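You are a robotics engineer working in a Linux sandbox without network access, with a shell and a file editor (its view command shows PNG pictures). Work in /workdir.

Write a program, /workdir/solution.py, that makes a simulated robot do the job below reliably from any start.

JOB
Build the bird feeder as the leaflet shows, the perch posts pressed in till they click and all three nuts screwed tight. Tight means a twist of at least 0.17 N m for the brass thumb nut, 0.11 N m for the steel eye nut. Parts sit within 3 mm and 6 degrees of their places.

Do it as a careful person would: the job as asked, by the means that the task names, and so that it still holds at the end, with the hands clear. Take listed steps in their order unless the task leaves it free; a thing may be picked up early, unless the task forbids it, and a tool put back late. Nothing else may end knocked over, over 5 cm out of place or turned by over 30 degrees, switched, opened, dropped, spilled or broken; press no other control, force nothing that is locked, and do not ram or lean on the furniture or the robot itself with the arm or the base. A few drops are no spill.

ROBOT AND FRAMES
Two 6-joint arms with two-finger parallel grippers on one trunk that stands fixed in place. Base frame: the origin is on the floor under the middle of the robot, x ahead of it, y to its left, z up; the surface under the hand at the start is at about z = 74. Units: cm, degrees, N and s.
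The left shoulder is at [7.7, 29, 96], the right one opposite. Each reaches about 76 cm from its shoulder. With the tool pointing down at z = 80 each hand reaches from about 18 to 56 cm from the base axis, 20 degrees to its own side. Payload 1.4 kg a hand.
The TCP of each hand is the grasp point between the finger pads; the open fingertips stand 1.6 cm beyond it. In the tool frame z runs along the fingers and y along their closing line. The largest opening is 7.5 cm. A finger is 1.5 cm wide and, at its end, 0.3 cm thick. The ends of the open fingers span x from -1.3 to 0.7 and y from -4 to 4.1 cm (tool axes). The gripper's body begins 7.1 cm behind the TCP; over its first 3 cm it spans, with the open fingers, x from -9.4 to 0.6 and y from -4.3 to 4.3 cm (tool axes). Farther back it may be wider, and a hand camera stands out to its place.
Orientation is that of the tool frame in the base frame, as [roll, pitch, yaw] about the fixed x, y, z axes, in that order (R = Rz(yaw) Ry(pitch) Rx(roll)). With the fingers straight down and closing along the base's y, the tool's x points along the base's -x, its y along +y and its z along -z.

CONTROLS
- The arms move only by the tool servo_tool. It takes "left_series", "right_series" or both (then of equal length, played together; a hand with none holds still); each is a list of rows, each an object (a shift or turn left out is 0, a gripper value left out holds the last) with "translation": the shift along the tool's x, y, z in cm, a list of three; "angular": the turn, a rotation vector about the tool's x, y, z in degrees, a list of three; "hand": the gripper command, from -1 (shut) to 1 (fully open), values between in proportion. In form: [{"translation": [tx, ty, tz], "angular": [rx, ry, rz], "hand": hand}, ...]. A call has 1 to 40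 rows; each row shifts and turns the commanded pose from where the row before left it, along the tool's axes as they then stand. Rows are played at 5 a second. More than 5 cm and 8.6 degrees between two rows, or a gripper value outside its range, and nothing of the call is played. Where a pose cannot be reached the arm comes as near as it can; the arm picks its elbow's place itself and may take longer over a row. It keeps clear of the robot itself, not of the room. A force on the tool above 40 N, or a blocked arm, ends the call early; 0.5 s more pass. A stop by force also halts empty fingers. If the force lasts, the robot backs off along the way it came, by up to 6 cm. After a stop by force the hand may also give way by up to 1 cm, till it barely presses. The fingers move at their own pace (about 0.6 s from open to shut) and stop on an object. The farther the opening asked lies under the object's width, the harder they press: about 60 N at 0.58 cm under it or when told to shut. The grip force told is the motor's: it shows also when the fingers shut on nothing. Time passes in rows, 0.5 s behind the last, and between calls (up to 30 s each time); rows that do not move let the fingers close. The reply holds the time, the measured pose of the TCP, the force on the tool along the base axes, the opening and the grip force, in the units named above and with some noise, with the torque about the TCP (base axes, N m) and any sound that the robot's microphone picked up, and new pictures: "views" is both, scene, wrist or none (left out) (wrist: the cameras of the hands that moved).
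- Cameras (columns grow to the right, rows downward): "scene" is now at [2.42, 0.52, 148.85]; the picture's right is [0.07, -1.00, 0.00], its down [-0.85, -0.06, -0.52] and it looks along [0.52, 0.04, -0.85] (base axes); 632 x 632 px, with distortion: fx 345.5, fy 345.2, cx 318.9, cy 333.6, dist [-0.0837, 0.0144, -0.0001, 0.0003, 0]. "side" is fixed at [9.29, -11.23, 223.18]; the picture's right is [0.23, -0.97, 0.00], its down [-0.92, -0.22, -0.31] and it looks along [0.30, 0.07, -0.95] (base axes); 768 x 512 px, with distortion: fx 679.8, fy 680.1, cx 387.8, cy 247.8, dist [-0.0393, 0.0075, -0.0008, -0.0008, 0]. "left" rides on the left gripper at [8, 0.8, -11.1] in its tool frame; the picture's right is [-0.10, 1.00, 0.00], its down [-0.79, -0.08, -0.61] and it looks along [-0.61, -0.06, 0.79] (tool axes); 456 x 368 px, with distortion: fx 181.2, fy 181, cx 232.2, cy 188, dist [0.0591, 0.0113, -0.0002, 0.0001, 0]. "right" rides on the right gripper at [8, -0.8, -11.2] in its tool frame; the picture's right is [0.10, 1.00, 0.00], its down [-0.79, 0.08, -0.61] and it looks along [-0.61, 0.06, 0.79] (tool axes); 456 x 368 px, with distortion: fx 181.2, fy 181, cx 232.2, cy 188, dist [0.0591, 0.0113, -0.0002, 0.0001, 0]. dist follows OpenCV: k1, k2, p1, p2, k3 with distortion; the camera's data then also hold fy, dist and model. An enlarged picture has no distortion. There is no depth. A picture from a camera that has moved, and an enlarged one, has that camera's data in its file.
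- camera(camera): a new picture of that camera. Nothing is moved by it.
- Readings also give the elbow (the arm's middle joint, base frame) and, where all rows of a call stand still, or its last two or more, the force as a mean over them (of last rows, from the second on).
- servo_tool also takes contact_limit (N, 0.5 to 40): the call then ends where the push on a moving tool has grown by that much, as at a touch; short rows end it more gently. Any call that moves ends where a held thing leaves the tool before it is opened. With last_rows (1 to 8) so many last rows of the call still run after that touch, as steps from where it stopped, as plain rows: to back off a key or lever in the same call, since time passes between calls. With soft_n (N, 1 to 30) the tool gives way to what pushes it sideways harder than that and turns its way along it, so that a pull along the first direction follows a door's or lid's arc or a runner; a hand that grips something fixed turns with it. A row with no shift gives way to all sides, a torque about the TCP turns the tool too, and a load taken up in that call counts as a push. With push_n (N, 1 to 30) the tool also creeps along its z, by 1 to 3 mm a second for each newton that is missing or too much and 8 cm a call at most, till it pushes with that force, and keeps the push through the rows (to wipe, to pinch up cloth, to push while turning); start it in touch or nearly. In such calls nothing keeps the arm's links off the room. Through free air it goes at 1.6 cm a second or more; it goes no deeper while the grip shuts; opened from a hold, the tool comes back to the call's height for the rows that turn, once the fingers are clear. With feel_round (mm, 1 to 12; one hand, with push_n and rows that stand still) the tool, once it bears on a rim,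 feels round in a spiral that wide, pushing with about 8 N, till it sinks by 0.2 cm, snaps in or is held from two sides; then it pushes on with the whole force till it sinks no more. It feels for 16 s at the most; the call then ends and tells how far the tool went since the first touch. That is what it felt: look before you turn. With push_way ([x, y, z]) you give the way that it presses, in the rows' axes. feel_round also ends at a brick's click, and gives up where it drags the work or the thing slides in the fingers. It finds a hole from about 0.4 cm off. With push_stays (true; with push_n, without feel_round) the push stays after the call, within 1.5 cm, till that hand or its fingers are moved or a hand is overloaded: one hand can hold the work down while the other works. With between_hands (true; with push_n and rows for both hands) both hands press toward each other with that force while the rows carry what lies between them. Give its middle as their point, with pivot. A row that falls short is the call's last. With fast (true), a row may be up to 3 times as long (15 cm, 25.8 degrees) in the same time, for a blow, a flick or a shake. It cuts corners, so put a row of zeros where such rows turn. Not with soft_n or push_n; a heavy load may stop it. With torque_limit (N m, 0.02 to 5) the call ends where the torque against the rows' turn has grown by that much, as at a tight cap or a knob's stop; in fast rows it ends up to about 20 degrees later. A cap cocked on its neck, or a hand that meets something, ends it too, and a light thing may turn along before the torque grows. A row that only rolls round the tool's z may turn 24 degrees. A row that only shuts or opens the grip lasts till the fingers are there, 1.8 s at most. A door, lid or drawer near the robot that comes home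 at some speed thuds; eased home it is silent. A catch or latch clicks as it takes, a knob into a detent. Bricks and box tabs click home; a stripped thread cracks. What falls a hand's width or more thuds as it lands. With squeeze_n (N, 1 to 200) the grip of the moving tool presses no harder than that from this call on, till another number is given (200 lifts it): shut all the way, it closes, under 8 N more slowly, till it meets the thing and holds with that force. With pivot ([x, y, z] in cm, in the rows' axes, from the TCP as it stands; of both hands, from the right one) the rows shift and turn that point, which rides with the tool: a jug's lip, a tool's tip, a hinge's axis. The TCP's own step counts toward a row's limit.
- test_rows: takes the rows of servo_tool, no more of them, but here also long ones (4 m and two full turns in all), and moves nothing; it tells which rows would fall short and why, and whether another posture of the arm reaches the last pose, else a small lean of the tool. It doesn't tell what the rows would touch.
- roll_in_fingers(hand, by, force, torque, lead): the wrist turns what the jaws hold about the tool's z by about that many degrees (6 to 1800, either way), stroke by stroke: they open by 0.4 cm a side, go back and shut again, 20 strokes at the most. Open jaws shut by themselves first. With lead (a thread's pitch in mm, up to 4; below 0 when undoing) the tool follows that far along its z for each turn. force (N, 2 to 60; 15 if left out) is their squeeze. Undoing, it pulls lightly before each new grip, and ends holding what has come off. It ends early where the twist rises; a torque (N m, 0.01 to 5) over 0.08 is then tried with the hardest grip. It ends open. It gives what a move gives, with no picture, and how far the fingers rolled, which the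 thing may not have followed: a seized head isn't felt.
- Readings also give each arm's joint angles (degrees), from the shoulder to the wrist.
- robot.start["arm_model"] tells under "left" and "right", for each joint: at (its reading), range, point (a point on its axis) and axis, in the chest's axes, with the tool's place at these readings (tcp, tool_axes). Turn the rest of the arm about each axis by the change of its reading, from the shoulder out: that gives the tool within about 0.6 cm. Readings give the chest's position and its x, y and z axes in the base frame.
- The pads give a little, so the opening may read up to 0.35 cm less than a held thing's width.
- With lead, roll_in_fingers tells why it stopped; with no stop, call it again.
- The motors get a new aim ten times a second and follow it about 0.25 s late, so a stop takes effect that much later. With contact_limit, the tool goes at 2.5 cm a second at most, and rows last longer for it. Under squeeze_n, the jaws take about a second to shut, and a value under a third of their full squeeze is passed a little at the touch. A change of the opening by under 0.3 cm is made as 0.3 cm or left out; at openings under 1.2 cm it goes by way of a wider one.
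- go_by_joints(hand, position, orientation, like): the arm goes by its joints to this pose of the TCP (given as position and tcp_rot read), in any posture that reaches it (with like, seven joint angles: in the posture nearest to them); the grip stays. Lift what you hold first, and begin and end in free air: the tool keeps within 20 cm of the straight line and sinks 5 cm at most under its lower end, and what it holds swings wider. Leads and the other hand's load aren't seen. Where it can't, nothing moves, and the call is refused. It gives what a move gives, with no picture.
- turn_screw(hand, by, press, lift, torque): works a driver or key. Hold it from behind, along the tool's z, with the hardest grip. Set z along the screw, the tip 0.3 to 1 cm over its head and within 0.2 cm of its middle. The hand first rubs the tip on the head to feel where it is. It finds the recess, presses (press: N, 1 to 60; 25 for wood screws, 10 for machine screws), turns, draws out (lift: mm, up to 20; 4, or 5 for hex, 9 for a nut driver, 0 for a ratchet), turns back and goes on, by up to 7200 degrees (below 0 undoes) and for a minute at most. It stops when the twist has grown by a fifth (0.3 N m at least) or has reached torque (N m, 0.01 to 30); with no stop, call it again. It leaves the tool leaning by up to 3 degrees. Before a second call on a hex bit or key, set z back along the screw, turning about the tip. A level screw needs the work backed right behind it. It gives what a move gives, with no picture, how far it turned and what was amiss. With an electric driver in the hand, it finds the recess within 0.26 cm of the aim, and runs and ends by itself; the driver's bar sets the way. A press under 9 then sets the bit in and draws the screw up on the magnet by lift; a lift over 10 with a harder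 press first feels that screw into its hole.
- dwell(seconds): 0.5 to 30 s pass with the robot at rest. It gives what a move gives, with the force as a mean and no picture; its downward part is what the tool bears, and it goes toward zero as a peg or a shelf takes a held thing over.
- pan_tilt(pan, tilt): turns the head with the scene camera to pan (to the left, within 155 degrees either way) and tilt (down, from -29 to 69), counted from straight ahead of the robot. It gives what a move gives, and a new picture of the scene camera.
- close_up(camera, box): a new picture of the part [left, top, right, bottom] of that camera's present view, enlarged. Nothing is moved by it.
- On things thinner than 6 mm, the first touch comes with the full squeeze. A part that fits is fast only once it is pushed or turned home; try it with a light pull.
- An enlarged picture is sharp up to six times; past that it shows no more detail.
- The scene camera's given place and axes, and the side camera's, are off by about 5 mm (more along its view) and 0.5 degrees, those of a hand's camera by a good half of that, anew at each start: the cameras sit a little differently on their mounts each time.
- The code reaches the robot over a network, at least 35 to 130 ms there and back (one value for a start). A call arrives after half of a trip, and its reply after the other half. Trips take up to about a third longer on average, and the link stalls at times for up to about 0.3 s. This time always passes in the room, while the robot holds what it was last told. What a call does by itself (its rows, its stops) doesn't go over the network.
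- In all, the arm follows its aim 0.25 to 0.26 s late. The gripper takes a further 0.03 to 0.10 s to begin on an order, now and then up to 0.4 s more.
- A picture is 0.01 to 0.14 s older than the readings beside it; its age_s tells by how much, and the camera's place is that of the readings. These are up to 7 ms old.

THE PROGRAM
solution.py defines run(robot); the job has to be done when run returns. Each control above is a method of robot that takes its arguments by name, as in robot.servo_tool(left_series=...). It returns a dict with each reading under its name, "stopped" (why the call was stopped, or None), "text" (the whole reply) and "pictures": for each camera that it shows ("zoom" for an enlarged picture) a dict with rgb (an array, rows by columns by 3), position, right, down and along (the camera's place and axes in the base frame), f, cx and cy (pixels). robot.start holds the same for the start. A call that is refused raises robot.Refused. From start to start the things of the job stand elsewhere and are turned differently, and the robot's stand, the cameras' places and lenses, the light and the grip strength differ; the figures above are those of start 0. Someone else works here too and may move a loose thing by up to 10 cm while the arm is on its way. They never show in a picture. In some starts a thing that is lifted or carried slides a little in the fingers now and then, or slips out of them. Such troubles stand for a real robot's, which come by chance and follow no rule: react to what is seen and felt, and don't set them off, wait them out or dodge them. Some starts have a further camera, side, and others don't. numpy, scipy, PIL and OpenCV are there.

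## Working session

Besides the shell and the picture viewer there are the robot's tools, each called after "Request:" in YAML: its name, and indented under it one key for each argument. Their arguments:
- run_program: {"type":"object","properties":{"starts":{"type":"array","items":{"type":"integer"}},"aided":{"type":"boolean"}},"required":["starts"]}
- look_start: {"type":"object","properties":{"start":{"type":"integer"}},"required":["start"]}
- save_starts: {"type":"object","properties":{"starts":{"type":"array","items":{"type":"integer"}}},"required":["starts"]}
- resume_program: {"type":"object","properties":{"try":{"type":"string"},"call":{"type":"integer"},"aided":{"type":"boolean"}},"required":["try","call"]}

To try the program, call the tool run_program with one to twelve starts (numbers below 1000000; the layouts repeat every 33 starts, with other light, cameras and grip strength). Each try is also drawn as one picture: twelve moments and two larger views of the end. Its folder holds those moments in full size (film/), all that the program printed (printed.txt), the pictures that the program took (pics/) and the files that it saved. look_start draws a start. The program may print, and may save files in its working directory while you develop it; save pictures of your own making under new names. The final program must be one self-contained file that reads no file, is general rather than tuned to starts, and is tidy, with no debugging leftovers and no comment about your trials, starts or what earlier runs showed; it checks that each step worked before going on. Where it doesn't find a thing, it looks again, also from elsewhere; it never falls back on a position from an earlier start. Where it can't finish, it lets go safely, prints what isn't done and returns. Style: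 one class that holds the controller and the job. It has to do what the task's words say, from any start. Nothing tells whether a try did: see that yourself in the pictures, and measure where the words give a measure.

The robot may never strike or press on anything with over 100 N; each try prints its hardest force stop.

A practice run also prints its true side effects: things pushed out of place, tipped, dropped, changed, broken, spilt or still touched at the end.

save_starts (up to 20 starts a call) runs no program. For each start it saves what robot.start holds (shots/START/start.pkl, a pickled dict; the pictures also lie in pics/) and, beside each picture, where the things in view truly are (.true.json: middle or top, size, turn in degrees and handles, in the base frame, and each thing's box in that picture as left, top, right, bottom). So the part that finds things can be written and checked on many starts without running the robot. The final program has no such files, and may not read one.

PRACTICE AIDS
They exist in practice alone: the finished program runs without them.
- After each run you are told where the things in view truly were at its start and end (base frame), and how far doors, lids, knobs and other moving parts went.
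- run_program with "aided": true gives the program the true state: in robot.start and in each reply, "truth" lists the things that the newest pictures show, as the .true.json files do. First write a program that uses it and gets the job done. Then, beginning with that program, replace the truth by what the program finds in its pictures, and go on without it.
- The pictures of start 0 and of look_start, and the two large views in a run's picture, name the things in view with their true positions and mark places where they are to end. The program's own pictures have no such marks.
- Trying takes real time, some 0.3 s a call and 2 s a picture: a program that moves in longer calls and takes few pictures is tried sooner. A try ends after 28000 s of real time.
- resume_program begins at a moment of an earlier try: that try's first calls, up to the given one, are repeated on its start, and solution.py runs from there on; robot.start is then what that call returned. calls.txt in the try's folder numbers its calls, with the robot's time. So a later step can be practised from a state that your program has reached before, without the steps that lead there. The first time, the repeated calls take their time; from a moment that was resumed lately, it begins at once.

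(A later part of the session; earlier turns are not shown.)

Request:
run_program:
  starts: [20,21,22,23,24,25,26,27,28,29,30,31]

```text
start 20: the program ran to its end; ended at 54 s after 63 calls; force stops 0; side effects: none; picture: runs/037_start20/film.png
truly, at the start (base frame, cm): feeder floor middle [48.9, -2.9, 82.5], turned 97.0 degrees; seed wedge middle [28.8, 7.2, 75.8], turned -176.0 degrees; steel seed pan middle [28.9, -11.1, 74.9], turned -103.0 degrees; blue water cup middle [33.7, -41.3, 75.5], turned 100.0 degrees; perch rail middle [24.1, 33.9, 74.5], turned -88.0 degrees; hopper end middle [52.4, -27.5, 80.8], turned -89.0 degrees; clear hopper pane middle [49.7, -38.2, 78.4], turned -89.0 degrees; steel seed pan middle [27.0, -25.0, 74.9], turned -95.0 degrees; blue water cup middle [40.6, -50.4, 75.5], turned 137.0 degrees; perch rail middle [44.8, 29.1, 74.5], turned -94.0 degrees; hopper end middle [52.6, -48.7, 80.8], turned 91.0 degrees; clear hopper pane middle [55.3, -38.1, 78.4], turned -89.0 degrees; green feeder roof middle [67.1, 29.7, 76.7], turned 18.0 degrees; hanger bar middle [28.6, 31.4, 74.8], turned -90.0 degrees; green perch post middle [22.4, -9.1, 74.8], turned -122.0 degrees; green perch post middle [63.0, -47.9, 74.8], turned -159.0 degrees
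truly, at the end (base frame, cm): feeder floor middle [48.9, -2.9, 82.5], turned 97.0 degrees; seed wedge middle [28.8, 7.2, 75.8], turned -176.0 degrees; steel seed pan middle [28.9, -11.1, 74.9], turned -103.0 degrees; blue water cup middle [33.7, -41.3, 75.5], turned 100.0 degrees; perch rail middle [24.1, 33.9, 74.5], turned -88.0 degrees; hopper end middle [52.4, -27.5, 80.8], turned -89.0 degrees; clear hopper pane middle [49.7, -38.2, 78.4], turned -89.0 degrees; steel seed pan middle [27.0, -25.0, 74.9], turned -95.0 degrees; blue water cup middle [40.6, -50.4, 75.5], turned 137.0 degrees; perch rail middle [44.8, 29.1, 74.5], turned -94.0 degrees; hopper end middle [52.6, -48.7, 80.8], turned 91.0 degrees; clear hopper pane middle [55.3, -38.1, 78.4], turned -89.0 degrees; green feeder roof middle [67.1, 29.7, 76.7], turned 18.0 degrees; hanger bar middle [28.6, 31.4, 74.8], turned -90.0 degrees; green perch post middle [22.4, -9.1, 74.8], turned -122.0 degrees; green perch post middle [63.0, -47.9, 74.8], turned -159.0 degrees

start 21: the program ran to its end; ended at 51 s after 63 calls; force stops 0; side effects: none; picture: runs/037_start21/film.png
truly, at the start (base frame, cm): feeder floor middle [46.8, 8.6, 82.5], turned 98.0 degrees; seed wedge middle [26.5, 16.3, 75.8], turned -88.0 degrees; steel seed pan middle [28.4, 1.2, 74.9], turned -111.0 degrees; blue water cup middle [41.7, -39.4, 75.5], turned 176.0 degrees; perch rail middle [43.9, 40.7, 74.5], turned -91.0 degrees; hopper end middle [51.6, -12.1, 80.8], turned -89.0 degrees; clear hopper pane middle [49.0, -22.7, 78.4], turned -89.0 degrees; steel seed pan middle [24.5, -21.2, 74.9], turned 100.0 degrees; blue water cup middle [32.9, -21.6, 75.5], turned -115.0 degrees;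 perch rail middle [34.9, 37.8, 74.5], turned -90.0 degrees; hopper end middle [51.9, -33.3, 80.8], turned 91.0 degrees; clear hopper pane middle [54.6, -22.6, 78.4], turned -89.0 degrees; green feeder roof middle [62.1, 47.9, 76.7], turned -51.0 degrees; hanger bar middle [28.0, 47.3, 74.8], turned 80.0 degrees; green perch post middle [35.6, -34.7, 74.8], turned -45.0 degrees; green perch post middle [60.9, -2.6, 74.8], turned 71.0 degrees
truly, at the end (base frame, cm): feeder floor middle [46.8, 8.6, 82.5], turned 98.0 degrees; seed wedge middle [26.5, 16.3, 75.8], turned -88.0 degrees; steel seed pan middle [28.4, 1.2, 74.9], turned -111.0 degrees; blue water cup middle [41.7, -39.4, 75.5], turned 176.0 degrees; perch rail middle [43.9, 40.7, 74.5], turned -91.0 degrees; hopper end middle [51.6, -12.1, 80.8], turned -89.0 degrees; clear hopper pane middle [49.0, -22.7, 78.4], turned -89.0 degrees; steel seed pan middle [24.5, -21.2, 74.9], turned 100.0 degrees; blue water cup middle [32.9, -21.6, 75.5], turned -115.0 degrees; perch rail middle [34.9, 37.8, 74.5], turned -90.0 degrees; hopper end middle [51.9, -33.3, 80.8], turned 91.0 degrees; clear hopper pane middle [54.6, -22.6, 78.4], turned -89.0 degrees; green feeder roof middle [62.1, 47.9, 76.7], turned -51.0 degrees; hanger bar middle [28.0, 47.3, 74.8], turned 80.0 degrees; green perch post middle [35.6, -34.7, 74.8], turned -45.0 degrees; green perch post middle [60.9, -2.6, 74.8], turned 71.0 degrees

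start 22: the program ran to its end; ended at 54 s after 64 calls; force stops 0; side effects: none; picture: runs/037_start22/film.png
truly, at the start (base frame, cm): feeder floor middle [46.9, 1.1, 82.5], turned -93.0 degrees; seed wedge middle [30.6, 5.7, 75.8], turned -119.0 degrees; steel seed pan middle [32.9, -11.4, 74.9], turned -92.0 degrees; blue water cup middle [68.0, -49.4, 75.5], turned -91.0 degrees; perch rail middle [37.3, 34.1, 74.5], turned -88.0 degrees; hopper end middle [55.7, -24.4, 80.8], turned -90.0 degrees; clear hopper pane middle [52.9, -35.0, 78.4], turned -90.0 degrees; steel seed pan middle [35.7, -25.3, 74.9], turned -92.0 degrees; blue water cup middle [40.0, -46.3, 75.5], turned 171.0 degrees; perch rail middle [42.0, 29.7, 74.5], turned -90.0 degrees; hopper end middle [55.7, -45.6, 80.8], turned 90.0 degrees; clear hopper pane middle [58.5, -35.0, 78.4], turned -90.0 degrees; green feeder roof middle [56.9, 38.7, 76.7], turned 178.0 degrees; hanger bar middle [32.5, 26.5, 74.8], turned -88.0 degrees; green perch post middle [62.7, -8.7, 74.8], turned -128.0 degrees; green perch post middle [39.2, -56.7, 74.8], turned -82.0 degrees
truly, at the end (base frame, cm): feeder floor middle [46.9, 1.1, 82.5], turned -93.0 degrees; seed wedge middle [30.6, 5.7, 75.8], turned -119.0 degrees; steel seed pan middle [32.9, -11.4, 74.9], turned -92.0 degrees; blue water cup middle [68.0, -49.4, 75.5], turned -91.0 degrees; perch rail middle [37.3, 34.1, 74.5], turned -88.0 degrees; hopper end middle [55.7, -24.4, 80.8], turned -90.0 degrees; clear hopper pane middle [52.9, -35.0, 78.4], turned -90.0 degrees; steel seed pan middle [35.7, -25.3, 74.9], turned -92.0 degrees; blue water cup middle [40.0, -46.3, 75.5], turned 171.0 degrees; perch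 rail middle [42.0, 29.7, 74.5], turned -90.0 degrees; hopper end middle [55.7, -45.6, 80.8], turned 90.0 degrees; clear hopper pane middle [58.5, -35.0, 78.4], turned -90.0 degrees; green feeder roof middle [56.9, 38.7, 76.7], turned 178.0 degrees; hanger bar middle [32.5, 26.5, 74.8], turned -88.0 degrees; green perch post middle [62.7, -8.7, 74.8], turned -128.0 degrees; green perch post middle [39.2, -56.7, 74.8], turned -82.0 degrees

start 23: the program ran to its end; ended at 53 s after 63 calls; force stops 0; side effects: none; picture: runs/037_start23/film.png
truly, at the start (base frame, cm): feeder floor middle [43.0, -2.0, 82.5], turned -90.0 degrees; seed wedge middle [28.1, 6.6, 75.8], turned -109.0 degrees; steel seed pan middle [26.6, -9.6, 74.9], turned -74.0 degrees; blue water cup middle [46.5, -53.6, 75.5], turned 164.0 degrees; perch rail middle [34.7, 27.9, 74.5], turned -91.0 degrees; hopper end middle [51.2, -24.2, 80.8], turned -86.0 degrees; clear hopper pane middle [49.2, -35.0, 78.4], turned -86.0 degrees; steel seed pan middle [27.9, -31.0, 74.9], turned -94.0 degrees; blue water cup middle [34.2, -30.9, 75.5], turned 90.0 degrees; perch rail middle [39.4, 33.3, 74.5], turned -90.0 degrees; hopper end middle [52.8, -45.3, 80.8], turned 94.0 degrees; clear hopper pane middle [54.8, -34.6, 78.4], turned -86.0 degrees; green feeder roof middle [53.1, 31.4, 76.7], turned 113.0 degrees; hanger bar middle [26.5, 32.2, 74.8], turned 112.0 degrees; green perch post middle [42.2, -20.6, 76.7], turned -96.0 degrees; green perch post middle [62.2, -18.4, 74.8], turned -150.0 degrees
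truly, at the end (base frame, cm): feeder floor middle [43.0, -2.0, 82.5], turned -90.0 degrees; seed wedge middle [28.1, 6.6, 75.8], turned -109.0 degrees; steel seed pan middle [26.6, -9.6, 74.9], turned -74.0 degrees; blue water cup middle [46.5, -53.6, 75.5], turned 164.0 degrees; perch rail middle [34.7, 27.9, 74.5], turned -91.0 degrees; hopper end middle [51.2, -24.2, 80.8], turned -86.0 degrees; clear hopper pane middle [49.2, -35.0, 78.4], turned -86.0 degrees; steel seed pan middle [27.9, -31.0, 74.9], turned -94.0 degrees; blue water cup middle [34.2, -30.9, 75.5], turned 90.0 degrees; perch rail middle [39.4, 33.3, 74.5], turned -90.0 degrees; hopper end middle [52.8, -45.3, 80.8], turned 94.0 degrees; clear hopper pane middle [54.8, -34.6, 78.4], turned -86.0 degrees; green feeder roof middle [53.1, 31.4, 76.7], turned 113.0 degrees; hanger bar middle [26.5, 32.2, 74.8], turned 112.0 degrees; green perch post middle [42.2, -20.6, 76.7], turned -96.0 degrees; green perch post middle [62.2, -18.4, 74.8], turned -150.0 degrees

start 24: the program ran to its end; ended at 52 s after 63 calls; force stops 0; side effects: none; picture: runs/037_start24/film.png
truly, at the start (base frame, cm): feeder floor middle [38.0, -7.0, 82.5], turned -90.0 degrees; seed wedge middle [24.4, 6.5, 75.8], turned -82.0 degrees; steel seed pan middle [21.6, -8.1, 74.9], turned 61.0 degrees; blue water cup middle [60.4, -53.5, 75.5], turned -42.0 degrees; perch rail middle [42.5, 31.2, 74.5], turned 85.0 degrees; hopper end middle [46.3, -28.8, 80.8], turned -85.0 degrees; clear hopper pane middle [44.4, -39.6, 78.4], turned -85.0 degrees; steel seed pan middle [29.7, -37.3, 74.9], turned -68.0 degrees; blue water cup middle [20.0, -41.9, 75.5], turned 22.0 degrees; perch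 rail middle [34.9, 23.0, 74.5], turned -88.0 degrees; hopper end middle [48.0, -50.0, 80.8], turned 95.0 degrees; clear hopper pane middle [50.0, -39.2, 78.4], turned -85.0 degrees; green feeder roof middle [59.3, 26.2, 76.7], turned 13.0 degrees; hanger bar middle [20.3, 28.4, 74.8], turned -100.0 degrees; green perch post middle [57.5, -37.2, 74.8], turned -83.0 degrees; green perch post middle [52.0, 0.5, 74.8], turned 28.0 degrees
truly, at the end (base frame, cm): feeder floor middle [38.0, -7.0, 82.5], turned -90.0 degrees; seed wedge middle [24.4, 6.5, 75.8], turned -82.0 degrees; steel seed pan middle [21.6, -8.1, 74.9], turned 61.0 degrees; blue water cup middle [60.4, -53.5, 75.5], turned -42.0 degrees; perch rail middle [42.5, 31.2, 74.5], turned 85.0 degrees; hopper end middle [46.3, -28.8, 80.8], turned -85.0 degrees; clear hopper pane middle [44.4, -39.6, 78.4], turned -85.0 degrees; steel seed pan middle [29.7, -37.3, 74.9], turned -68.0 degrees; blue water cup middle [20.0, -41.9, 75.5], turned 22.0 degrees; perch rail middle [34.9, 23.0, 74.5], turned -88.0 degrees; hopper end middle [48.0, -50.0, 80.8], turned 95.0 degrees; clear hopper pane middle [50.0, -39.2, 78.4], turned -85.0 degrees; green feeder roof middle [59.3, 26.2, 76.7], turned 13.0 degrees; hanger bar middle [20.3, 28.4, 74.8], turned -100.0 degrees; green perch post middle [57.5, -37.2, 74.8], turned -83.0 degrees; green perch post middle [52.0, 0.5, 74.8], turned 28.0 degrees

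start 25: the program ran to its end; ended at 52 s after 63 calls; force stops 0; side effects: none; picture: runs/037_start25/film.png
truly, at the start (base frame, cm): feeder floor middle [47.6, -7.7, 82.5], turned -89.0 degrees; seed wedge middle [31.0, -0.5, 75.8], turned -93.0 degrees; steel seed pan middle [32.7, -15.0, 74.9], turned -87.0 degrees; blue water cup middle [33.3, -45.8, 75.5], turned -139.0 degrees; perch rail middle [38.8, 25.7, 74.5], turned -96.0 degrees; hopper end middle [56.3, -28.0, 80.8], turned -89.0 degrees; clear hopper pane middle [53.7, -38.6, 78.4], turned -89.0 degrees; steel seed pan middle [32.9, -31.8, 74.9], turned -87.0 degrees; blue water cup middle [43.3, -59.9, 75.5], turned -78.0 degrees; perch rail middle [49.1, 23.2, 74.5], turned -99.0 degrees; hopper end middle [56.6, -49.2, 80.8], turned 91.0 degrees; clear hopper pane middle [59.3, -38.5, 78.4], turned -89.0 degrees; green feeder roof middle [62.0, 29.7, 76.7], turned -90.0 degrees; hanger bar middle [31.4, 23.2, 74.8], turned 99.0 degrees; green perch post middle [27.9, -10.5, 74.8], turned -57.0 degrees; green perch post middle [62.4, -21.0, 74.8], turned 134.0 degrees
truly, at the end (base frame, cm): feeder floor middle [47.6, -7.7, 82.5], turned -89.0 degrees; seed wedge middle [31.0, -0.5, 75.8], turned -93.0 degrees; steel seed pan middle [32.7, -15.0, 74.9], turned -87.0 degrees; blue water cup middle [33.3, -45.8, 75.5], turned -139.0 degrees; perch rail middle [38.8, 25.7, 74.5], turned -96.0 degrees; hopper end middle [56.3, -28.0, 80.8], turned -89.0 degrees; clear hopper pane middle [53.7, -38.6, 78.4], turned -89.0 degrees; steel seed pan middle [32.9, -31.8, 74.9], turned -87.0 degrees; blue water cup middle [43.3, -59.9, 75.5], turned -78.0 degrees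; perch rail middle [49.1, 23.2, 74.5], turned -99.0 degrees; hopper end middle [56.6, -49.2, 80.8], turned 91.0 degrees; clear hopper pane middle [59.3, -38.5, 78.4], turned -89.0 degrees; green feeder roof middle [62.0, 29.7, 76.7], turned -90.0 degrees; hanger bar middle [31.4, 23.2, 74.8], turned 99.0 degrees; green perch post middle [27.9, -10.5, 74.8], turned -57.0 degrees; green perch post middle [62.4, -21.0, 74.8], turned 134.0 degrees

start 26: the program ran to its end; ended at 77 s after 85 calls; force stops 0; side effects: none; picture: runs/037_start26/film.png
truly, at the start (base frame, cm): feeder floor middle [38.0, 3.0, 82.5], turned -90.0 degrees; seed wedge middle [22.0, 10.6, 75.8], turned -84.0 degrees; steel seed pan middle [18.8, -5.0, 74.9], turned 96.0 degrees; blue water cup middle [40.2, -48.6, 75.5], turned -85.0 degrees; perch rail middle [42.1, 31.6, 74.5], turned -91.0 degrees; hopper end middle [46.8, -18.6, 80.8], turned -90.0 degrees; clear hopper pane middle [44.1, -29.2, 78.4], turned -90.0 degrees; steel seed pan middle [23.2, -24.5, 74.9], turned -101.0 degrees; blue water cup middle [36.0, -38.6, 75.5], turned 75.0 degrees; perch rail middle [32.3, 34.8, 74.5], turned -103.0 degrees; hopper end middle [47.0, -39.8, 80.8], turned 90.0 degrees; clear hopper pane middle [49.7, -29.2, 78.4], turned -90.0 degrees; green feeder roof middle [56.1, 37.3, 76.7], turned 5.0 degrees; hanger bar middle [22.1, 42.2, 74.8], turned 84.0 degrees; green perch post middle [23.4, -13.9, 74.8], turned 162.0 degrees; green perch post middle [56.0, -20.3, 74.8], turned -103.0 degrees
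truly, at the end (base frame, cm): feeder floor middle [38.0, 3.0, 82.5], turned -90.0 degrees; seed wedge middle [22.0, 10.6, 75.8], turned -84.0 degrees; steel seed pan middle [18.8, -5.0, 74.9], turned 96.0 degrees; blue water cup middle [40.2, -48.6, 75.5], turned -85.0 degrees; perch rail middle [42.1, 31.6, 74.5], turned -91.0 degrees; hopper end middle [46.8, -18.6, 80.8], turned -90.0 degrees; clear hopper pane middle [44.1, -29.2, 78.4], turned -90.0 degrees; steel seed pan middle [23.2, -24.5, 74.9], turned -101.0 degrees; blue water cup middle [36.0, -38.6, 75.5], turned 75.0 degrees; perch rail middle [32.3, 34.8, 74.5], turned -103.0 degrees; hopper end middle [47.0, -39.8, 80.8], turned 90.0 degrees; clear hopper pane middle [49.7, -29.2, 78.4], turned -90.0 degrees; green feeder roof middle [56.1, 37.3, 76.7], turned 5.0 degrees; hanger bar middle [22.1, 42.2, 74.8], turned 84.0 degrees; green perch post middle [23.4, -13.9, 74.8], turned 162.0 degrees; green perch post middle [56.0, -20.3, 74.8], turned -103.0 degrees

start 27: the program ran to its end; ended at 58 s after 63 calls; force stops 0; side effects: none; picture: runs/037_start27/film.png
truly, at the start (base frame, cm): feeder floor middle [47.1, 8.0, 82.5], turned -89.0 degrees; seed wedge middle [32.8, 19.0, 75.8], turned -99.0 degrees; steel seed pan middle [27.9, -0.6, 74.9], turned -91.0 degrees; blue water cup middle [42.3, -34.9, 75.5], turned -34.0 degrees; perch rail middle [34.0, 40.5, 74.5], turned -94.0 degrees; hopper end middle [54.8, -12.4, 80.8], turned -86.0 degrees; clear hopper pane middle [52.7, -23.2, 78.4], turned -86.0 degrees; steel seed pan middle [30.3, -15.2, 74.9], turned 6.0 degrees; blue water cup middle [50.6, -45.1, 75.5], turned -11.0 degrees; perch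 rail middle [39.1, 39.3, 74.5], turned -90.0 degrees; hopper end middle [56.2, -33.6, 80.8], turned 94.0 degrees; clear hopper pane middle [58.3, -22.8, 78.4], turned -86.0 degrees; green feeder roof middle [51.4, 37.0, 76.7], turned -105.0 degrees; hanger bar middle [27.0, 38.6, 74.8], turned -72.0 degrees; green perch post middle [29.8, 8.5, 74.8], turned 32.0 degrees; green perch post middle [67.8, -29.3, 74.8], turned 137.0 degrees
truly, at the end (base frame, cm): feeder floor middle [47.1, 8.0, 82.5], turned -89.0 degrees; seed wedge middle [32.8, 19.0, 75.8], turned -99.0 degrees; steel seed pan middle [27.9, -0.6, 74.9], turned -91.0 degrees; blue water cup middle [42.3, -34.9, 75.5], turned -34.0 degrees; perch rail middle [34.0, 40.5, 74.5], turned -94.0 degrees; hopper end middle [54.8, -12.4, 80.8], turned -86.0 degrees; clear hopper pane middle [52.7, -23.2, 78.4], turned -86.0 degrees; steel seed pan middle [30.3, -15.2, 74.9], turned 6.0 degrees; blue water cup middle [50.6, -45.1, 75.5], turned -11.0 degrees; perch rail middle [39.1, 39.3, 74.5], turned -90.0 degrees; hopper end middle [56.2, -33.6, 80.8], turned 94.0 degrees; clear hopper pane middle [58.3, -22.8, 78.4], turned -86.0 degrees; green feeder roof middle [51.4, 37.0, 76.7], turned -105.0 degrees; hanger bar middle [27.0, 38.6, 74.8], turned -72.0 degrees; green perch post middle [29.8, 8.5, 74.8], turned 32.0 degrees; green perch post middle [67.8, -29.3, 74.8], turned 137.0 degrees

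start 28: the program ran to its end; ended at 51 s after 63 calls; force stops 0; side effects: none; picture: runs/037_start28/film.png
truly, at the start (base frame, cm): feeder floor middle [39.2, 12.3, 82.5], turned -91.0 degrees; seed wedge middle [22.2, 19.1, 75.8], turned -116.0 degrees; steel seed pan middle [54.9, 7.2, 74.9], turned 98.0 degrees; blue water cup middle [39.2, -40.2, 75.5], turned -18.0 degrees; perch rail middle [29.1, 48.5, 74.5], turned -88.0 degrees; hopper end middle [48.1, -7.7, 80.8], turned -88.0 degrees; clear hopper pane middle [45.6, -18.4, 78.4], turned -88.0 degrees; steel seed pan middle [22.7, -8.7, 74.9], turned -69.0 degrees; blue water cup middle [23.8, -38.7, 75.5], turned 148.0 degrees; perch rail middle [34.4, 46.2, 74.5], turned -90.0 degrees; hopper end middle [48.7, -28.9, 80.8], turned 92.0 degrees; clear hopper pane middle [51.2, -18.2, 78.4], turned -88.0 degrees; green feeder roof middle [49.5, 44.7, 76.7], turned 44.0 degrees; hanger bar middle [21.7, 50.8, 74.8], turned -75.0 degrees; green perch post middle [31.2, -24.8, 74.8], turned -51.0 degrees; green perch post middle [25.3, -27.8, 74.8], turned 12.0 degrees
truly, at the end (base frame, cm): feeder floor middle [39.2, 12.3, 82.5], turned -91.0 degrees; seed wedge middle [22.2, 19.1, 75.8], turned -116.0 degrees; steel seed pan middle [54.9, 7.2, 74.9], turned 98.0 degrees; blue water cup middle [39.2, -40.2, 75.5], turned -18.0 degrees; perch rail middle [29.1, 48.5, 74.5], turned -88.0 degrees; hopper end middle [48.1, -7.7, 80.8], turned -88.0 degrees; clear hopper pane middle [45.6, -18.4, 78.4], turned -88.0 degrees; steel seed pan middle [22.7, -8.7, 74.9], turned -69.0 degrees; blue water cup middle [23.8, -38.7, 75.5], turned 148.0 degrees; perch rail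 middle [34.4, 46.2, 74.5], turned -90.0 degrees; hopper end middle [48.7, -28.9, 80.8], turned 92.0 degrees; clear hopper pane middle [51.2, -18.2, 78.4], turned -88.0 degrees; green feeder roof middle [49.5, 44.7, 76.7], turned 44.0 degrees; hanger bar middle [21.7, 50.8, 74.8], turned -75.0 degrees; green perch post middle [31.2, -24.8, 74.8], turned -51.0 degrees; green perch post middle [25.3, -27.8, 74.8], turned 12.0 degrees

start 29: the program ran to its end; ended at 52 s after 64 calls; force stops 0; side effects: none; picture: runs/037_start29/film.png
truly, at the start (base frame, cm): feeder floor middle [41.6, 13.3, 82.5], turned -88.0 degrees; seed wedge middle [25.0, 24.6, 75.8], turned -93.0 degrees; steel seed pan middle [26.5, 11.0, 74.9], turned -83.0 degrees; blue water cup middle [40.1, -41.4, 75.5], turned -178.0 degrees; perch rail middle [29.7, 43.4, 74.5], turned 90.0 degrees; hopper end middle [52.2, -8.3, 80.8], turned -89.0 degrees; clear hopper pane middle [49.6, -19.0, 78.4], turned -89.0 degrees; steel seed pan middle [26.2, -30.6, 74.9], turned 55.0 degrees; blue water cup middle [33.7, -20.3, 75.5], turned 176.0 degrees; perch rail middle [35.2, 41.8, 74.5], turned -98.0 degrees; hopper end middle [52.6, -29.5, 80.8], turned 91.0 degrees; clear hopper pane middle [55.2, -18.9, 78.4], turned -89.0 degrees; green feeder roof middle [49.6, 43.7, 76.7], turned -96.0 degrees; hanger bar middle [24.8, 43.2, 74.8], turned -83.0 degrees; green perch post middle [71.6, -14.7, 74.8], turned -105.0 degrees; green perch post middle [73.7, -28.3, 74.8], turned -7.0 degrees
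truly, at the end (base frame, cm): feeder floor middle [41.6, 13.3, 82.5], turned -88.0 degrees; seed wedge middle [25.0, 24.6, 75.8], turned -93.0 degrees; steel seed pan middle [26.5, 11.0, 74.9], turned -83.0 degrees; blue water cup middle [40.1, -41.4, 75.5], turned -178.0 degrees; perch rail middle [29.7, 43.4, 74.5], turned 90.0 degrees; hopper end middle [52.2, -8.3, 80.8], turned -89.0 degrees; clear hopper pane middle [49.6, -19.0, 78.4], turned -89.0 degrees; steel seed pan middle [26.2, -30.6, 74.9], turned 55.0 degrees; blue water cup middle [33.7, -20.3, 75.5], turned 176.0 degrees; perch rail middle [35.2, 41.8, 74.5], turned -98.0 degrees; hopper end middle [52.6, -29.5, 80.8], turned 91.0 degrees; clear hopper pane middle [55.2, -18.9, 78.4], turned -89.0 degrees; green feeder roof middle [49.6, 43.7, 76.7], turned -96.0 degrees; hanger bar middle [24.8, 43.2, 74.8], turned -83.0 degrees; green perch post middle [71.6, -14.7, 74.8], turned -105.0 degrees; green perch post middle [73.7, -28.3, 74.8], turned -7.0 degrees

start 30: the program ran to its end; ended at 55 s after 64 calls; force stops 0; side effects: none; picture: runs/037_start30/film.png
truly, at the start (base frame, cm): feeder floor middle [44.2, 11.2, 82.5], turned -88.0 degrees; seed wedge middle [28.8, 22.9, 75.8], turned -81.0 degrees; steel seed pan middle [28.2, 1.6, 74.9], turned -99.0 degrees; blue water cup middle [34.7, -35.2, 75.5], turned 140.0 degrees; perch rail middle [34.1, 48.4, 74.5], turned -90.0 degrees; hopper end middle [51.0, -8.6, 80.8], turned -89.0 degrees; clear hopper pane middle [48.3, -19.2, 78.4], turned -89.0 degrees; steel seed pan middle [30.6, -15.1, 74.9], turned 99.0 degrees; blue water cup middle [25.8, -31.6, 75.5], turned 51.0 degrees; perch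 rail middle [41.5, 41.3, 74.5], turned -78.0 degrees; hopper end middle [51.3, -29.8, 80.8], turned 91.0 degrees; clear hopper pane middle [53.9, -19.1, 78.4], turned -89.0 degrees; green feeder roof middle [62.5, 49.4, 76.7], turned -31.0 degrees; hanger bar middle [25.9, 43.9, 74.8], turned 108.0 degrees; green perch post middle [58.9, -1.6, 74.8], turned -157.0 degrees; green perch post middle [59.0, 14.0, 74.8], turned 89.0 degrees
truly, at the end (base frame, cm): feeder floor middle [44.2, 11.2, 82.5], turned -88.0 degrees; seed wedge middle [28.8, 22.9, 75.8], turned -81.0 degrees; steel seed pan middle [28.2, 1.6, 74.9], turned -99.0 degrees; blue water cup middle [34.7, -35.2, 75.5], turned 140.0 degrees; perch rail middle [34.1, 48.4, 74.5], turned -90.0 degrees; hopper end middle [51.0, -8.6, 80.8], turned -89.0 degrees; clear hopper pane middle [48.3, -19.2, 78.4], turned -89.0 degrees; steel seed pan middle [30.6, -15.1, 74.9], turned 99.0 degrees; blue water cup middle [25.8, -31.6, 75.5], turned 51.0 degrees; perch rail middle [41.5, 41.3, 74.5], turned -78.0 degrees; hopper end middle [51.3, -29.8, 80.8], turned 91.0 degrees; clear hopper pane middle [53.9, -19.1, 78.4], turned -89.0 degrees; green feeder roof middle [62.5, 49.4, 76.7], turned -31.0 degrees; hanger bar middle [25.9, 43.9, 74.8], turned 108.0 degrees; green perch post middle [58.9, -1.6, 74.8], turned -157.0 degrees; green perch post middle [59.0, 14.0, 74.8], turned 89.0 degrees

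start 31: the program ran to its end; ended at 56 s after 64 calls; force stops 0; side effects: none; picture: runs/037_start31/film.png
truly, at the start (base frame, cm): feeder floor middle [45.9, 1.5, 82.5], turned -90.0 degrees; seed wedge middle [32.1, 2.7, 75.8], turned -85.0 degrees; steel seed pan middle [29.5, -11.9, 74.9], turned -86.0 degrees; blue water cup middle [43.8, -57.1, 75.5], turned -86.0 degrees; perch rail middle [39.6, 33.1, 74.5], turned -93.0 degrees; hopper end middle [58.5, -24.3, 80.8], turned -81.0 degrees; clear hopper pane middle [57.3, -35.2, 78.4], turned -81.0 degrees; steel seed pan middle [36.1, -25.6, 74.9], turned 92.0 degrees; blue water cup middle [32.1, -46.6, 75.5], turned 168.0 degrees; perch rail middle [45.5, 31.4, 74.5], turned -92.0 degrees; hopper end middle [61.8, -45.2, 80.8], turned 99.0 degrees; clear hopper pane middle [62.9, -34.3, 78.4], turned -81.0 degrees; green feeder roof middle [60.0, 29.4, 76.7], turned -7.0 degrees; hanger bar middle [34.3, 30.3, 74.8], turned 93.0 degrees; green perch post middle [46.1, -49.7, 74.8], turned -97.0 degrees; green perch post middle [43.1, -44.8, 74.8], turned -163.0 degrees
truly, at the end (base frame, cm): feeder floor middle [45.9, 1.5, 82.5], turned -90.0 degrees; seed wedge middle [32.1, 2.7, 75.8], turned -85.0 degrees; steel seed pan middle [29.5, -11.9, 74.9], turned -86.0 degrees; blue water cup middle [43.8, -57.1, 75.5], turned -86.0 degrees; perch rail middle [39.6, 33.1, 74.5], turned -93.0 degrees; hopper end middle [58.5, -24.3, 80.8], turned -81.0 degrees; clear hopper pane middle [57.3, -35.2, 78.4], turned -81.0 degrees; steel seed pan middle [36.1, -25.6, 74.9], turned 92.0 degrees; blue water cup middle [32.1, -46.6, 75.5], turned 168.0 degrees; perch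 rail middle [45.5, 31.4, 74.5], turned -92.0 degrees; hopper end middle [61.8, -45.2, 80.8], turned 99.0 degrees; clear hopper pane middle [62.9, -34.3, 78.4], turned -81.0 degrees; green feeder roof middle [60.0, 29.4, 76.7], turned -7.0 degrees; hanger bar middle [34.3, 30.3, 74.8], turned 93.0 degrees; green perch post middle [46.1, -49.7, 74.8], turned -97.0 degrees; green perch post middle [43.1, -44.8, 74.8], turned -163.0 degrees
```

Request:
run_program:
  starts: [1,3,7,11,12,13,16,18]

```text
start 1: the program ran to its end; ended at 77 s after 87 calls; force stops 0; side effects: none; picture: runs/038_start1/film.png
truly, at the start (base frame, cm): feeder floor middle [37.6, 0.6, 82.5], turned -91.0 degrees; seed wedge middle [17.8, 12.9, 75.8], turned -93.0 degrees; steel seed pan middle [22.5, -10.3, 74.9], turned -100.0 degrees; blue water cup middle [30.8, -48.1, 75.5], turned 59.0 degrees; perch rail middle [29.7, 31.5, 74.5], turned -92.0 degrees; hopper end middle [47.1, -22.7, 80.8], turned -89.0 degrees; clear hopper pane middle [44.4, -33.3, 78.4], turned -89.0 degrees; steel seed pan middle [24.1, -24.0, 74.9], turned -71.0 degrees; blue water cup middle [27.8, -39.6, 75.5], turned 51.0 degrees; perch rail middle [38.3, 34.6, 74.5], turned -98.0 degrees; hopper end middle [47.4, -43.9, 80.8], turned 91.0 degrees; clear hopper pane middle [50.0, -33.3, 78.4], turned -89.0 degrees; green feeder roof middle [60.7, 27.7, 76.7], turned 68.0 degrees; hanger bar middle [24.1, 23.0, 74.8], turned -96.0 degrees; green perch post middle [56.0, -6.4, 74.8], turned 33.0 degrees; green perch post middle [19.1, -47.4, 74.8], turned 57.0 degrees
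truly, at the end (base frame, cm): feeder floor middle [37.6, 0.6, 82.5], turned -91.0 degrees; seed wedge middle [17.8, 12.9, 75.8], turned -93.0 degrees; steel seed pan middle [22.5, -10.3, 74.9], turned -100.0 degrees; blue water cup middle [30.8, -48.1, 75.5], turned 59.0 degrees; perch rail middle [29.7, 31.5, 74.5], turned -92.0 degrees; hopper end middle [47.1, -22.7, 80.8], turned -89.0 degrees; clear hopper pane middle [44.4, -33.3, 78.4], turned -89.0 degrees; steel seed pan middle [24.1, -24.0, 74.9], turned -71.0 degrees; blue water cup middle [27.8, -39.6, 75.5], turned 51.0 degrees; perch rail middle [38.3, 34.6, 74.5], turned -98.0 degrees; hopper end middle [47.4, -43.9, 80.8], turned 91.0 degrees; clear hopper pane middle [50.0, -33.3, 78.4], turned -89.0 degrees; green feeder roof middle [60.7, 27.7, 76.7], turned 68.0 degrees; hanger bar middle [24.1, 23.0, 74.8], turned -96.0 degrees; green perch post middle [56.0, -6.4, 74.8], turned 33.0 degrees; green perch post middle [19.1, -47.4, 74.8], turned 57.0 degrees

start 3: the program ran to its end; ended at 94 s after 88 calls; force stops 0; side effects: none; picture: runs/038_start3/film.png
truly, at the start (base frame, cm): feeder floor middle [38.0, -2.0, 82.5], turned -90.0 degrees; seed wedge middle [22.9, 6.6, 75.8], turned -92.0 degrees; steel seed pan middle [20.8, -8.9, 74.9], turned -94.0 degrees; blue water cup middle [33.8, -44.0, 75.5], turned 1.0 degrees; perch rail middle [31.6, 34.5, 74.5], turned -90.0 degrees; hopper end middle [47.7, -23.2, 80.8], turned -90.0 degrees; clear hopper pane middle [44.9, -33.8, 78.4], turned -90.0 degrees; steel seed pan middle [20.4, -22.9, 74.9], turned -81.0 degrees; blue water cup middle [21.2, -36.3, 75.5], turned 123.0 degrees; perch rail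 middle [19.9, 28.1, 74.5], turned 89.0 degrees; hopper end middle [47.7, -44.4, 80.8], turned 90.0 degrees; clear hopper pane middle [50.5, -33.8, 78.4], turned -90.0 degrees; green feeder roof middle [44.7, 28.3, 76.7], turned -110.0 degrees; hanger bar middle [24.3, 32.7, 74.8], turned -94.0 degrees; green perch post middle [54.8, -12.0, 74.8], turned -178.0 degrees; green perch post middle [68.3, -26.3, 74.8], turned -52.0 degrees
truly, at the end (base frame, cm): feeder floor middle [38.0, -2.0, 82.5], turned -90.0 degrees; seed wedge middle [22.9, 6.6, 75.8], turned -92.0 degrees; steel seed pan middle [20.8, -8.9, 74.9], turned -94.0 degrees; blue water cup middle [33.8, -44.0, 75.5], turned 1.0 degrees; perch rail middle [31.6, 34.5, 74.5], turned -90.0 degrees; hopper end middle [47.7, -23.2, 80.8], turned -90.0 degrees; clear hopper pane middle [44.9, -33.8, 78.4], turned -90.0 degrees; steel seed pan middle [20.4, -22.9, 74.9], turned -81.0 degrees; blue water cup middle [21.2, -36.3, 75.5], turned 123.0 degrees; perch rail middle [19.9, 28.1, 74.5], turned 89.0 degrees; hopper end middle [47.7, -44.4, 80.8], turned 90.0 degrees; clear hopper pane middle [50.5, -33.8, 78.4], turned -90.0 degrees; green feeder roof middle [44.7, 28.3, 76.7], turned -110.0 degrees; hanger bar middle [24.3, 32.7, 74.8], turned -94.0 degrees; green perch post middle [54.8, -12.0, 74.8], turned -178.0 degrees; green perch post middle [68.3, -26.3, 74.8], turned -52.0 degrees

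start 7: the program ran to its end; ended at 73 s after 81 calls; force stops 0; side effects: none; picture: runs/038_start7/film.png
truly, at the start (base frame, cm): feeder floor middle [37.4, 5.7, 82.5], turned -92.0 degrees; seed wedge middle [20.6, 12.2, 75.8], turned 81.0 degrees; steel seed pan middle [21.5, -1.7, 74.9], turned -97.0 degrees; blue water cup middle [19.8, -38.2, 75.5], turned 131.0 degrees; perch rail middle [29.6, 39.7, 74.5], turned -89.0 degrees; hopper end middle [47.4, -16.9, 80.8], turned -89.0 degrees; clear hopper pane middle [44.8, -27.6, 78.4], turned -89.0 degrees; steel seed pan middle [29.7, -21.6, 74.9], turned -77.0 degrees; blue water cup middle [28.0, -37.2, 75.5], turned -80.0 degrees; perch rail middle [33.8, 37.4, 74.5], turned -87.0 degrees; hopper end middle [47.8, -38.1, 80.8], turned 91.0 degrees; clear hopper pane middle [50.4, -27.5, 78.4], turned -89.0 degrees; green feeder roof middle [51.9, 38.2, 76.7], turned 167.0 degrees; hanger bar middle [19.9, 34.7, 74.8], turned -80.0 degrees; green perch post middle [50.3, 4.7, 74.8], turned -137.0 degrees; green perch post middle [57.5, -46.3, 74.8], turned 18.0 degrees
truly, at the end (base frame, cm): feeder floor middle [37.4, 5.7, 82.5], turned -92.0 degrees; seed wedge middle [20.6, 12.2, 75.8], turned 81.0 degrees; steel seed pan middle [21.5, -1.7, 74.9], turned -97.0 degrees; blue water cup middle [19.8, -38.2, 75.5], turned 131.0 degrees; perch rail middle [29.6, 39.7, 74.5], turned -89.0 degrees; hopper end middle [47.4, -16.9, 80.8], turned -89.0 degrees; clear hopper pane middle [44.8, -27.6, 78.4], turned -89.0 degrees; steel seed pan middle [29.7, -21.6, 74.9], turned -77.0 degrees; blue water cup middle [28.0, -37.2, 75.5], turned -80.0 degrees; perch rail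 middle [33.8, 37.4, 74.5], turned -87.0 degrees; hopper end middle [47.8, -38.1, 80.8], turned 91.0 degrees; clear hopper pane middle [50.4, -27.5, 78.4], turned -89.0 degrees; green feeder roof middle [51.9, 38.2, 76.7], turned 167.0 degrees; hanger bar middle [19.9, 34.7, 74.8], turned -80.0 degrees; green perch post middle [50.3, 4.7, 74.8], turned -137.0 degrees; green perch post middle [57.5, -46.3, 74.8], turned 18.0 degrees

start 11: the program ran to its end; ended at 56 s after 63 calls; force stops 0; side effects: none; picture: runs/038_start11/film.png
truly, at the start (base frame, cm): feeder floor middle [43.9, -1.1, 82.5], turned -94.0 degrees; seed wedge middle [27.4, 14.7, 75.8], turned 86.0 degrees; steel seed pan middle [28.1, -8.6, 74.9], turned -94.0 degrees; blue water cup middle [33.1, -35.7, 75.5], turned -2.0 degrees; perch rail middle [33.5, 29.5, 74.5], turned -90.0 degrees; hopper end middle [54.2, -22.3, 80.8], turned -87.0 degrees; clear hopper pane middle [51.9, -33.0, 78.4], turned -87.0 degrees; steel seed pan middle [27.1, -24.0, 74.9], turned 52.0 degrees; blue water cup middle [31.3, -43.4, 75.5], turned 160.0 degrees; perch rail middle [47.8, 25.4, 74.5], turned -22.0 degrees; hopper end middle [55.3, -43.5, 80.8], turned 93.0 degrees; clear hopper pane middle [57.5, -32.8, 78.4], turned -87.0 degrees; green feeder roof middle [44.0, 45.0, 76.7], turned -92.0 degrees; hanger bar middle [27.7, 36.1, 74.8], turned -105.0 degrees; green perch post middle [46.2, -53.7, 74.8], turned 43.0 degrees; green perch post middle [43.9, -47.8, 74.8], turned 141.0 degrees
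truly, at the end (base frame, cm): feeder floor middle [43.9, -1.1, 82.5], turned -94.0 degrees; seed wedge middle [27.4, 14.7, 75.8], turned 86.0 degrees; steel seed pan middle [28.1, -8.6, 74.9], turned -94.0 degrees; blue water cup middle [33.1, -35.7, 75.5], turned -2.0 degrees; perch rail middle [33.5, 29.5, 74.5], turned -90.0 degrees; hopper end middle [54.2, -22.3, 80.8], turned -87.0 degrees; clear hopper pane middle [51.9, -33.0, 78.4], turned -87.0 degrees; steel seed pan middle [27.1, -24.0, 74.9], turned 52.0 degrees; blue water cup middle [31.3, -43.4, 75.5], turned 160.0 degrees; perch rail middle [47.8, 25.4, 74.5], turned -22.0 degrees; hopper end middle [55.3, -43.5, 80.8], turned 93.0 degrees; clear hopper pane middle [57.5, -32.8, 78.4], turned -87.0 degrees; green feeder roof middle [44.0, 45.0, 76.7], turned -92.0 degrees; hanger bar middle [27.7, 36.1, 74.8], turned -105.0 degrees; green perch post middle [46.2, -53.7, 74.8], turned 43.0 degrees; green perch post middle [43.9, -47.8, 74.8], turned 141.0 degrees

start 12: the program ran to its end; ended at 113 s after 97 calls; force stops 0; side effects: none; picture: runs/038_start12/film.png
truly, at the start (base frame, cm): feeder floor middle [66.7, 10.4, 82.5], turned 92.0 degrees; seed wedge middle [47.4, 22.5, 75.8], turned -8.0 degrees; steel seed pan middle [46.0, 7.5, 74.9], turned 7.0 degrees; blue water cup middle [41.0, -28.1, 75.5], turned 178.0 degrees; perch rail middle [49.1, 38.3, 74.5], turned -97.0 degrees; hopper end middle [68.6, -11.2, 80.8], turned -89.0 degrees; clear hopper pane middle [66.0, -21.8, 78.4], turned -89.0 degrees; steel seed pan middle [47.2, -15.6, 74.9], turned 80.0 degrees; blue water cup middle [55.4, -36.4, 75.5], turned -92.0 degrees; perch rail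 middle [53.7, 39.5, 74.5], turned -90.0 degrees; hopper end middle [69.0, -32.3, 80.8], turned 91.0 degrees; clear hopper pane middle [71.6, -21.7, 78.4], turned -89.0 degrees; green feeder roof middle [64.4, 47.2, 76.7], turned 89.0 degrees; hanger bar middle [42.2, 40.2, 74.8], turned -101.0 degrees; green perch post middle [79.0, -38.6, 74.8], turned 162.0 degrees; green perch post middle [48.2, -6.2, 74.8], turned -178.0 degrees
truly, at the end (base frame, cm): feeder floor middle [66.7, 10.4, 82.5], turned 92.0 degrees; seed wedge middle [47.4, 22.5, 75.8], turned -8.0 degrees; steel seed pan middle [46.0, 7.5, 74.9], turned 7.0 degrees; blue water cup middle [41.0, -28.1, 75.5], turned 178.0 degrees; perch rail middle [49.1, 38.3, 74.5], turned -97.0 degrees; hopper end middle [68.6, -11.2, 80.8], turned -89.0 degrees; clear hopper pane middle [66.0, -21.8, 78.4], turned -89.0 degrees; steel seed pan middle [47.2, -15.6, 74.9], turned 80.0 degrees; blue water cup middle [55.4, -36.4, 75.5], turned -92.0 degrees; perch rail middle [53.7, 39.5, 74.5], turned -90.0 degrees; hopper end middle [69.0, -32.3, 80.8], turned 91.0 degrees; clear hopper pane middle [71.6, -21.7, 78.4], turned -89.0 degrees; green feeder roof middle [64.4, 47.2, 76.7], turned 89.0 degrees; hanger bar middle [42.2, 40.2, 74.8], turned -101.0 degrees; green perch post middle [79.0, -38.6, 74.8], turned 162.0 degrees; green perch post middle [48.2, -6.2, 74.8], turned -178.0 degrees

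start 13: the program ran to its end; ended at 73 s after 77 calls; force stops 0; side effects: none; picture: runs/038_start13/film.png
truly, at the start (base frame, cm): feeder floor middle [47.0, -0.3, 82.5], turned -99.0 degrees; seed wedge middle [26.9, 8.9, 75.8], turned 10.0 degrees; steel seed pan middle [29.8, -7.6, 74.9], turned -87.0 degrees; blue water cup middle [67.7, -40.9, 75.5], turned -136.0 degrees; perch rail middle [32.1, 29.9, 74.5], turned -87.0 degrees; hopper end middle [53.2, -21.4, 80.8], turned -89.0 degrees; clear hopper pane middle [50.6, -32.1, 78.4], turned -89.0 degrees; steel seed pan middle [30.6, -23.7, 74.9], turned -164.0 degrees; blue water cup middle [22.4, -43.1, 75.5], turned -142.0 degrees; perch rail middle [45.6, 33.7, 74.5], turned -100.0 degrees; hopper end middle [53.6, -42.6, 80.8], turned 91.0 degrees; clear hopper pane middle [56.2, -32.0, 78.4], turned -89.0 degrees; green feeder roof middle [67.0, 36.4, 76.7], turned 151.0 degrees; hanger bar middle [25.9, 23.6, 74.8], turned 101.0 degrees; green perch post middle [29.3, -47.0, 74.8], turned 123.0 degrees; green perch post middle [22.3, -32.2, 74.8], turned 59.0 degrees
truly, at the end (base frame, cm): feeder floor middle [47.0, -0.3, 82.5], turned -99.0 degrees; seed wedge middle [26.9, 8.9, 75.8], turned 10.0 degrees; steel seed pan middle [29.8, -7.6, 74.9], turned -87.0 degrees; blue water cup middle [67.7, -40.9, 75.5], turned -136.0 degrees; perch rail middle [32.1, 29.9, 74.5], turned -87.0 degrees; hopper end middle [53.2, -21.4, 80.8], turned -89.0 degrees; clear hopper pane middle [50.6, -32.1, 78.4], turned -89.0 degrees; steel seed pan middle [30.6, -23.7, 74.9], turned -164.0 degrees; blue water cup middle [22.4, -43.1, 75.5], turned -142.0 degrees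; perch rail middle [45.6, 33.7, 74.5], turned -100.0 degrees; hopper end middle [53.6, -42.6, 80.8], turned 91.0 degrees; clear hopper pane middle [56.2, -32.0, 78.4], turned -89.0 degrees; green feeder roof middle [67.0, 36.4, 76.7], turned 151.0 degrees; hanger bar middle [25.9, 23.6, 74.8], turned 101.0 degrees; green perch post middle [29.3, -47.0, 74.8], turned 123.0 degrees; green perch post middle [22.3, -32.2, 74.8], turned 59.0 degrees

start 16: the program ran to its end; ended at 79 s after 82 calls; force stops 0; side effects: none; picture: runs/038_start16/film.png
truly, at the start (base frame, cm): feeder floor middle [45.7, 2.9, 82.5], turned 177.0 degrees; seed wedge middle [26.7, 22.0, 75.8], turned 103.0 degrees; steel seed pan middle [50.3, 22.6, 74.9], turned -19.0 degrees; blue water cup middle [30.6, -44.6, 75.5], turned -120.0 degrees; perch rail middle [33.5, 39.5, 74.5], turned -90.0 degrees; hopper end middle [52.7, -13.2, 80.8], turned -90.0 degrees; clear hopper pane middle [49.9, -23.8, 78.4], turned -90.0 degrees; steel seed pan middle [25.9, -15.3, 74.9], turned 100.0 degrees; blue water cup middle [57.9, -40.7, 75.5], turned -90.0 degrees; perch rail middle [38.8, 38.4, 74.5], turned -93.0 degrees; hopper end middle [52.7, -34.4, 80.8], turned 90.0 degrees; clear hopper pane middle [55.5, -23.8, 78.4], turned -90.0 degrees; green feeder roof middle [51.6, 42.2, 76.7], turned -77.0 degrees; hanger bar middle [27.3, 42.9, 74.8], turned -72.0 degrees; green perch post middle [27.7, -28.2, 74.8], turned 7.0 degrees; green perch post middle [25.9, 6.8, 74.8], turned 87.0 degrees
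truly, at the end (base frame, cm): feeder floor middle [45.7, 2.9, 82.5], turned 177.0 degrees; seed wedge middle [26.7, 22.0, 75.8], turned 103.0 degrees; steel seed pan middle [50.3, 22.6, 74.9], turned -19.0 degrees; blue water cup middle [30.6, -44.6, 75.5], turned -120.0 degrees; perch rail middle [33.5, 39.5, 74.5], turned -90.0 degrees; hopper end middle [52.7, -13.2, 80.8], turned -90.0 degrees; clear hopper pane middle [49.9, -23.8, 78.4], turned -90.0 degrees; steel seed pan middle [25.9, -15.3, 74.9], turned 100.0 degrees; blue water cup middle [57.9, -40.7, 75.5], turned -90.0 degrees; perch rail middle [38.8, 38.4, 74.5], turned -93.0 degrees; hopper end middle [52.7, -34.4, 80.8], turned 90.0 degrees; clear hopper pane middle [55.5, -23.8, 78.4], turned -90.0 degrees; green feeder roof middle [51.6, 42.2, 76.7], turned -77.0 degrees; hanger bar middle [27.3, 42.9, 74.8], turned -72.0 degrees; green perch post middle [27.7, -28.2, 74.8], turned 7.0 degrees; green perch post middle [25.9, 6.8, 74.8], turned 87.0 degrees

start 18: the program ran to its end; ended at 77 s after 77 calls; force stops 0; side effects: none; picture: runs/038_start18/film.png
truly, at the start (base frame, cm): feeder floor middle [43.0, -2.0, 82.5], turned -90.0 degrees; seed wedge middle [27.3, 5.8, 75.8], turned -91.0 degrees; steel seed pan middle [25.9, -11.4, 74.9], turned 115.0 degrees; blue water cup middle [33.7, -36.4, 75.5], turned 120.0 degrees; perch rail middle [36.0, 32.2, 74.5], turned -98.0 degrees; hopper end middle [53.1, -22.4, 80.8], turned -87.0 degrees; clear hopper pane middle [50.8, -33.2, 78.4], turned -87.0 degrees; steel seed pan middle [27.3, -25.5, 74.9], turned -90.0 degrees; blue water cup middle [30.8, -49.7, 75.5], turned -62.0 degrees; perch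 rail middle [55.0, 20.3, 74.5], turned -172.0 degrees; hopper end middle [54.0, -43.6, 80.8], turned 93.0 degrees; clear hopper pane middle [56.4, -32.9, 78.4], turned -87.0 degrees; green feeder roof middle [51.7, 38.0, 76.7], turned 113.0 degrees; hanger bar middle [28.0, 31.6, 74.8], turned -83.0 degrees; green perch post middle [22.6, -33.8, 74.8], turned -100.0 degrees; green perch post middle [33.9, -23.9, 74.8], turned -61.0 degrees
truly, at the end (base frame, cm): feeder floor middle [43.0, -2.0, 82.5], turned -90.0 degrees; seed wedge middle [27.3, 5.8, 75.8], turned -91.0 degrees; steel seed pan middle [25.9, -11.4, 74.9], turned 115.0 degrees; blue water cup middle [33.7, -36.4, 75.5], turned 120.0 degrees; perch rail middle [36.0, 32.2, 74.5], turned -98.0 degrees; hopper end middle [53.1, -22.4, 80.8], turned -87.0 degrees; clear hopper pane middle [50.8, -33.2, 78.4], turned -87.0 degrees; steel seed pan middle [27.3, -25.5, 74.9], turned -90.0 degrees; blue water cup middle [30.8, -49.7, 75.5], turned -62.0 degrees; perch rail middle [55.0, 20.3, 74.5], turned -172.0 degrees; hopper end middle [54.0, -43.6, 80.8], turned 93.0 degrees; clear hopper pane middle [56.4, -32.9, 78.4], turned -87.0 degrees; green feeder roof middle [51.7, 38.0, 76.7], turned 113.0 degrees; hanger bar middle [28.0, 31.6, 74.8], turned -83.0 degrees; green perch post middle [22.6, -33.8, 74.8], turned -100.0 degrees; green perch post middle [33.9, -23.9, 74.8], turned -61.0 degrees
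```

```bash
cd /workdir; for d in runs/03[78]_*; do echo $d $(grep -h "^missing\|HUNT\|Traceback\|SETBACK" $d/out.txt | head -1) "| hunts:" $(grep -c "^hunted" $d/out.txt) $(grep -h "HUNT\|Trace" $d/out.txt) $(ls $d | grep snap | tail -1); done; grep -h "^left \|^right " runs/037_start2[01]/out.txt | cut -c1-250 | head -12
```

```text
runs/037_start20 missing [] | hunts: 0 snap0043.pkl
runs/037_start21 missing [] | hunts: 0 snap0043.pkl
runs/037_start22 missing [] | hunts: 0 snap0044.pkl
runs/037_start23 missing [] | hunts: 0 snap0043.pkl
runs/037_start24 missing [] | hunts: 0 snap0043.pkl
runs/037_start25 missing [] | hunts: 0 snap0043.pkl
runs/037_start26 missing ['post 4', 'pan 2'] | hunts: 6 snap0065.pkl
runs/037_start27 missing [] | hunts: 0 snap0043.pkl
runs/037_start28 missing [] | hunts: 0 snap0043.pkl
runs/037_start29 missing [] | hunts: 0 snap0044.pkl
runs/037_start30 missing [] | hunts: 0 snap0044.pkl
runs/037_start31 missing [] | hunts: 0 snap0044.pkl
runs/038_start1 missing ['wedge'] | hunts: 4 snap0067.pkl
runs/038_start11 missing [] | hunts: 0 snap0043.pkl
runs/038_start12 missing ['post 4'] | hunts: 10 snap0077.pkl
runs/038_start13 missing ['post 4'] | hunts: 2 snap0057.pkl
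runs/038_start16 missing ['cup 2'] | hunts: 4 snap0062.pkl
runs/038_start18 missing ['thumb 2'] | hunts: 2 snap0057.pkl
runs/038_start3 missing ['post 4', 'pan 2'] | hunts: 6 snap0068.pkl
runs/038_start7 missing ['post 4'] | hunts: 4 snap0061.pkl
left 3.0 1.96 3 every row is in reach
left 1.86 3.0 4 every row is in reach
left 0.41 -0.05 3 left hand would fall short: row 3 (row 3: the arm would meet the robot's body; short by 0.3 cm and 0.0 degrees; no clear posture reaches the last pose from here; it does with the tool turned by [-14.0, 4.0, -1.0] degrees about the b
left 1.8 3.0 3 every row is in reach
left 0.9 0.73 5 every row is in reach
left 1.07 0.43 6 every row is in reach
left 2.82 1.82 5 every row is in reach
left 2.06 0.14 5 every row is in reach
right 0.84 0.7 5 every row is in reach
right 1.97 1.48 5 every row is in reach
right 3.0 1.05 4 every row is in reach
right 0.75 -0.06 6 every row is in reach
```

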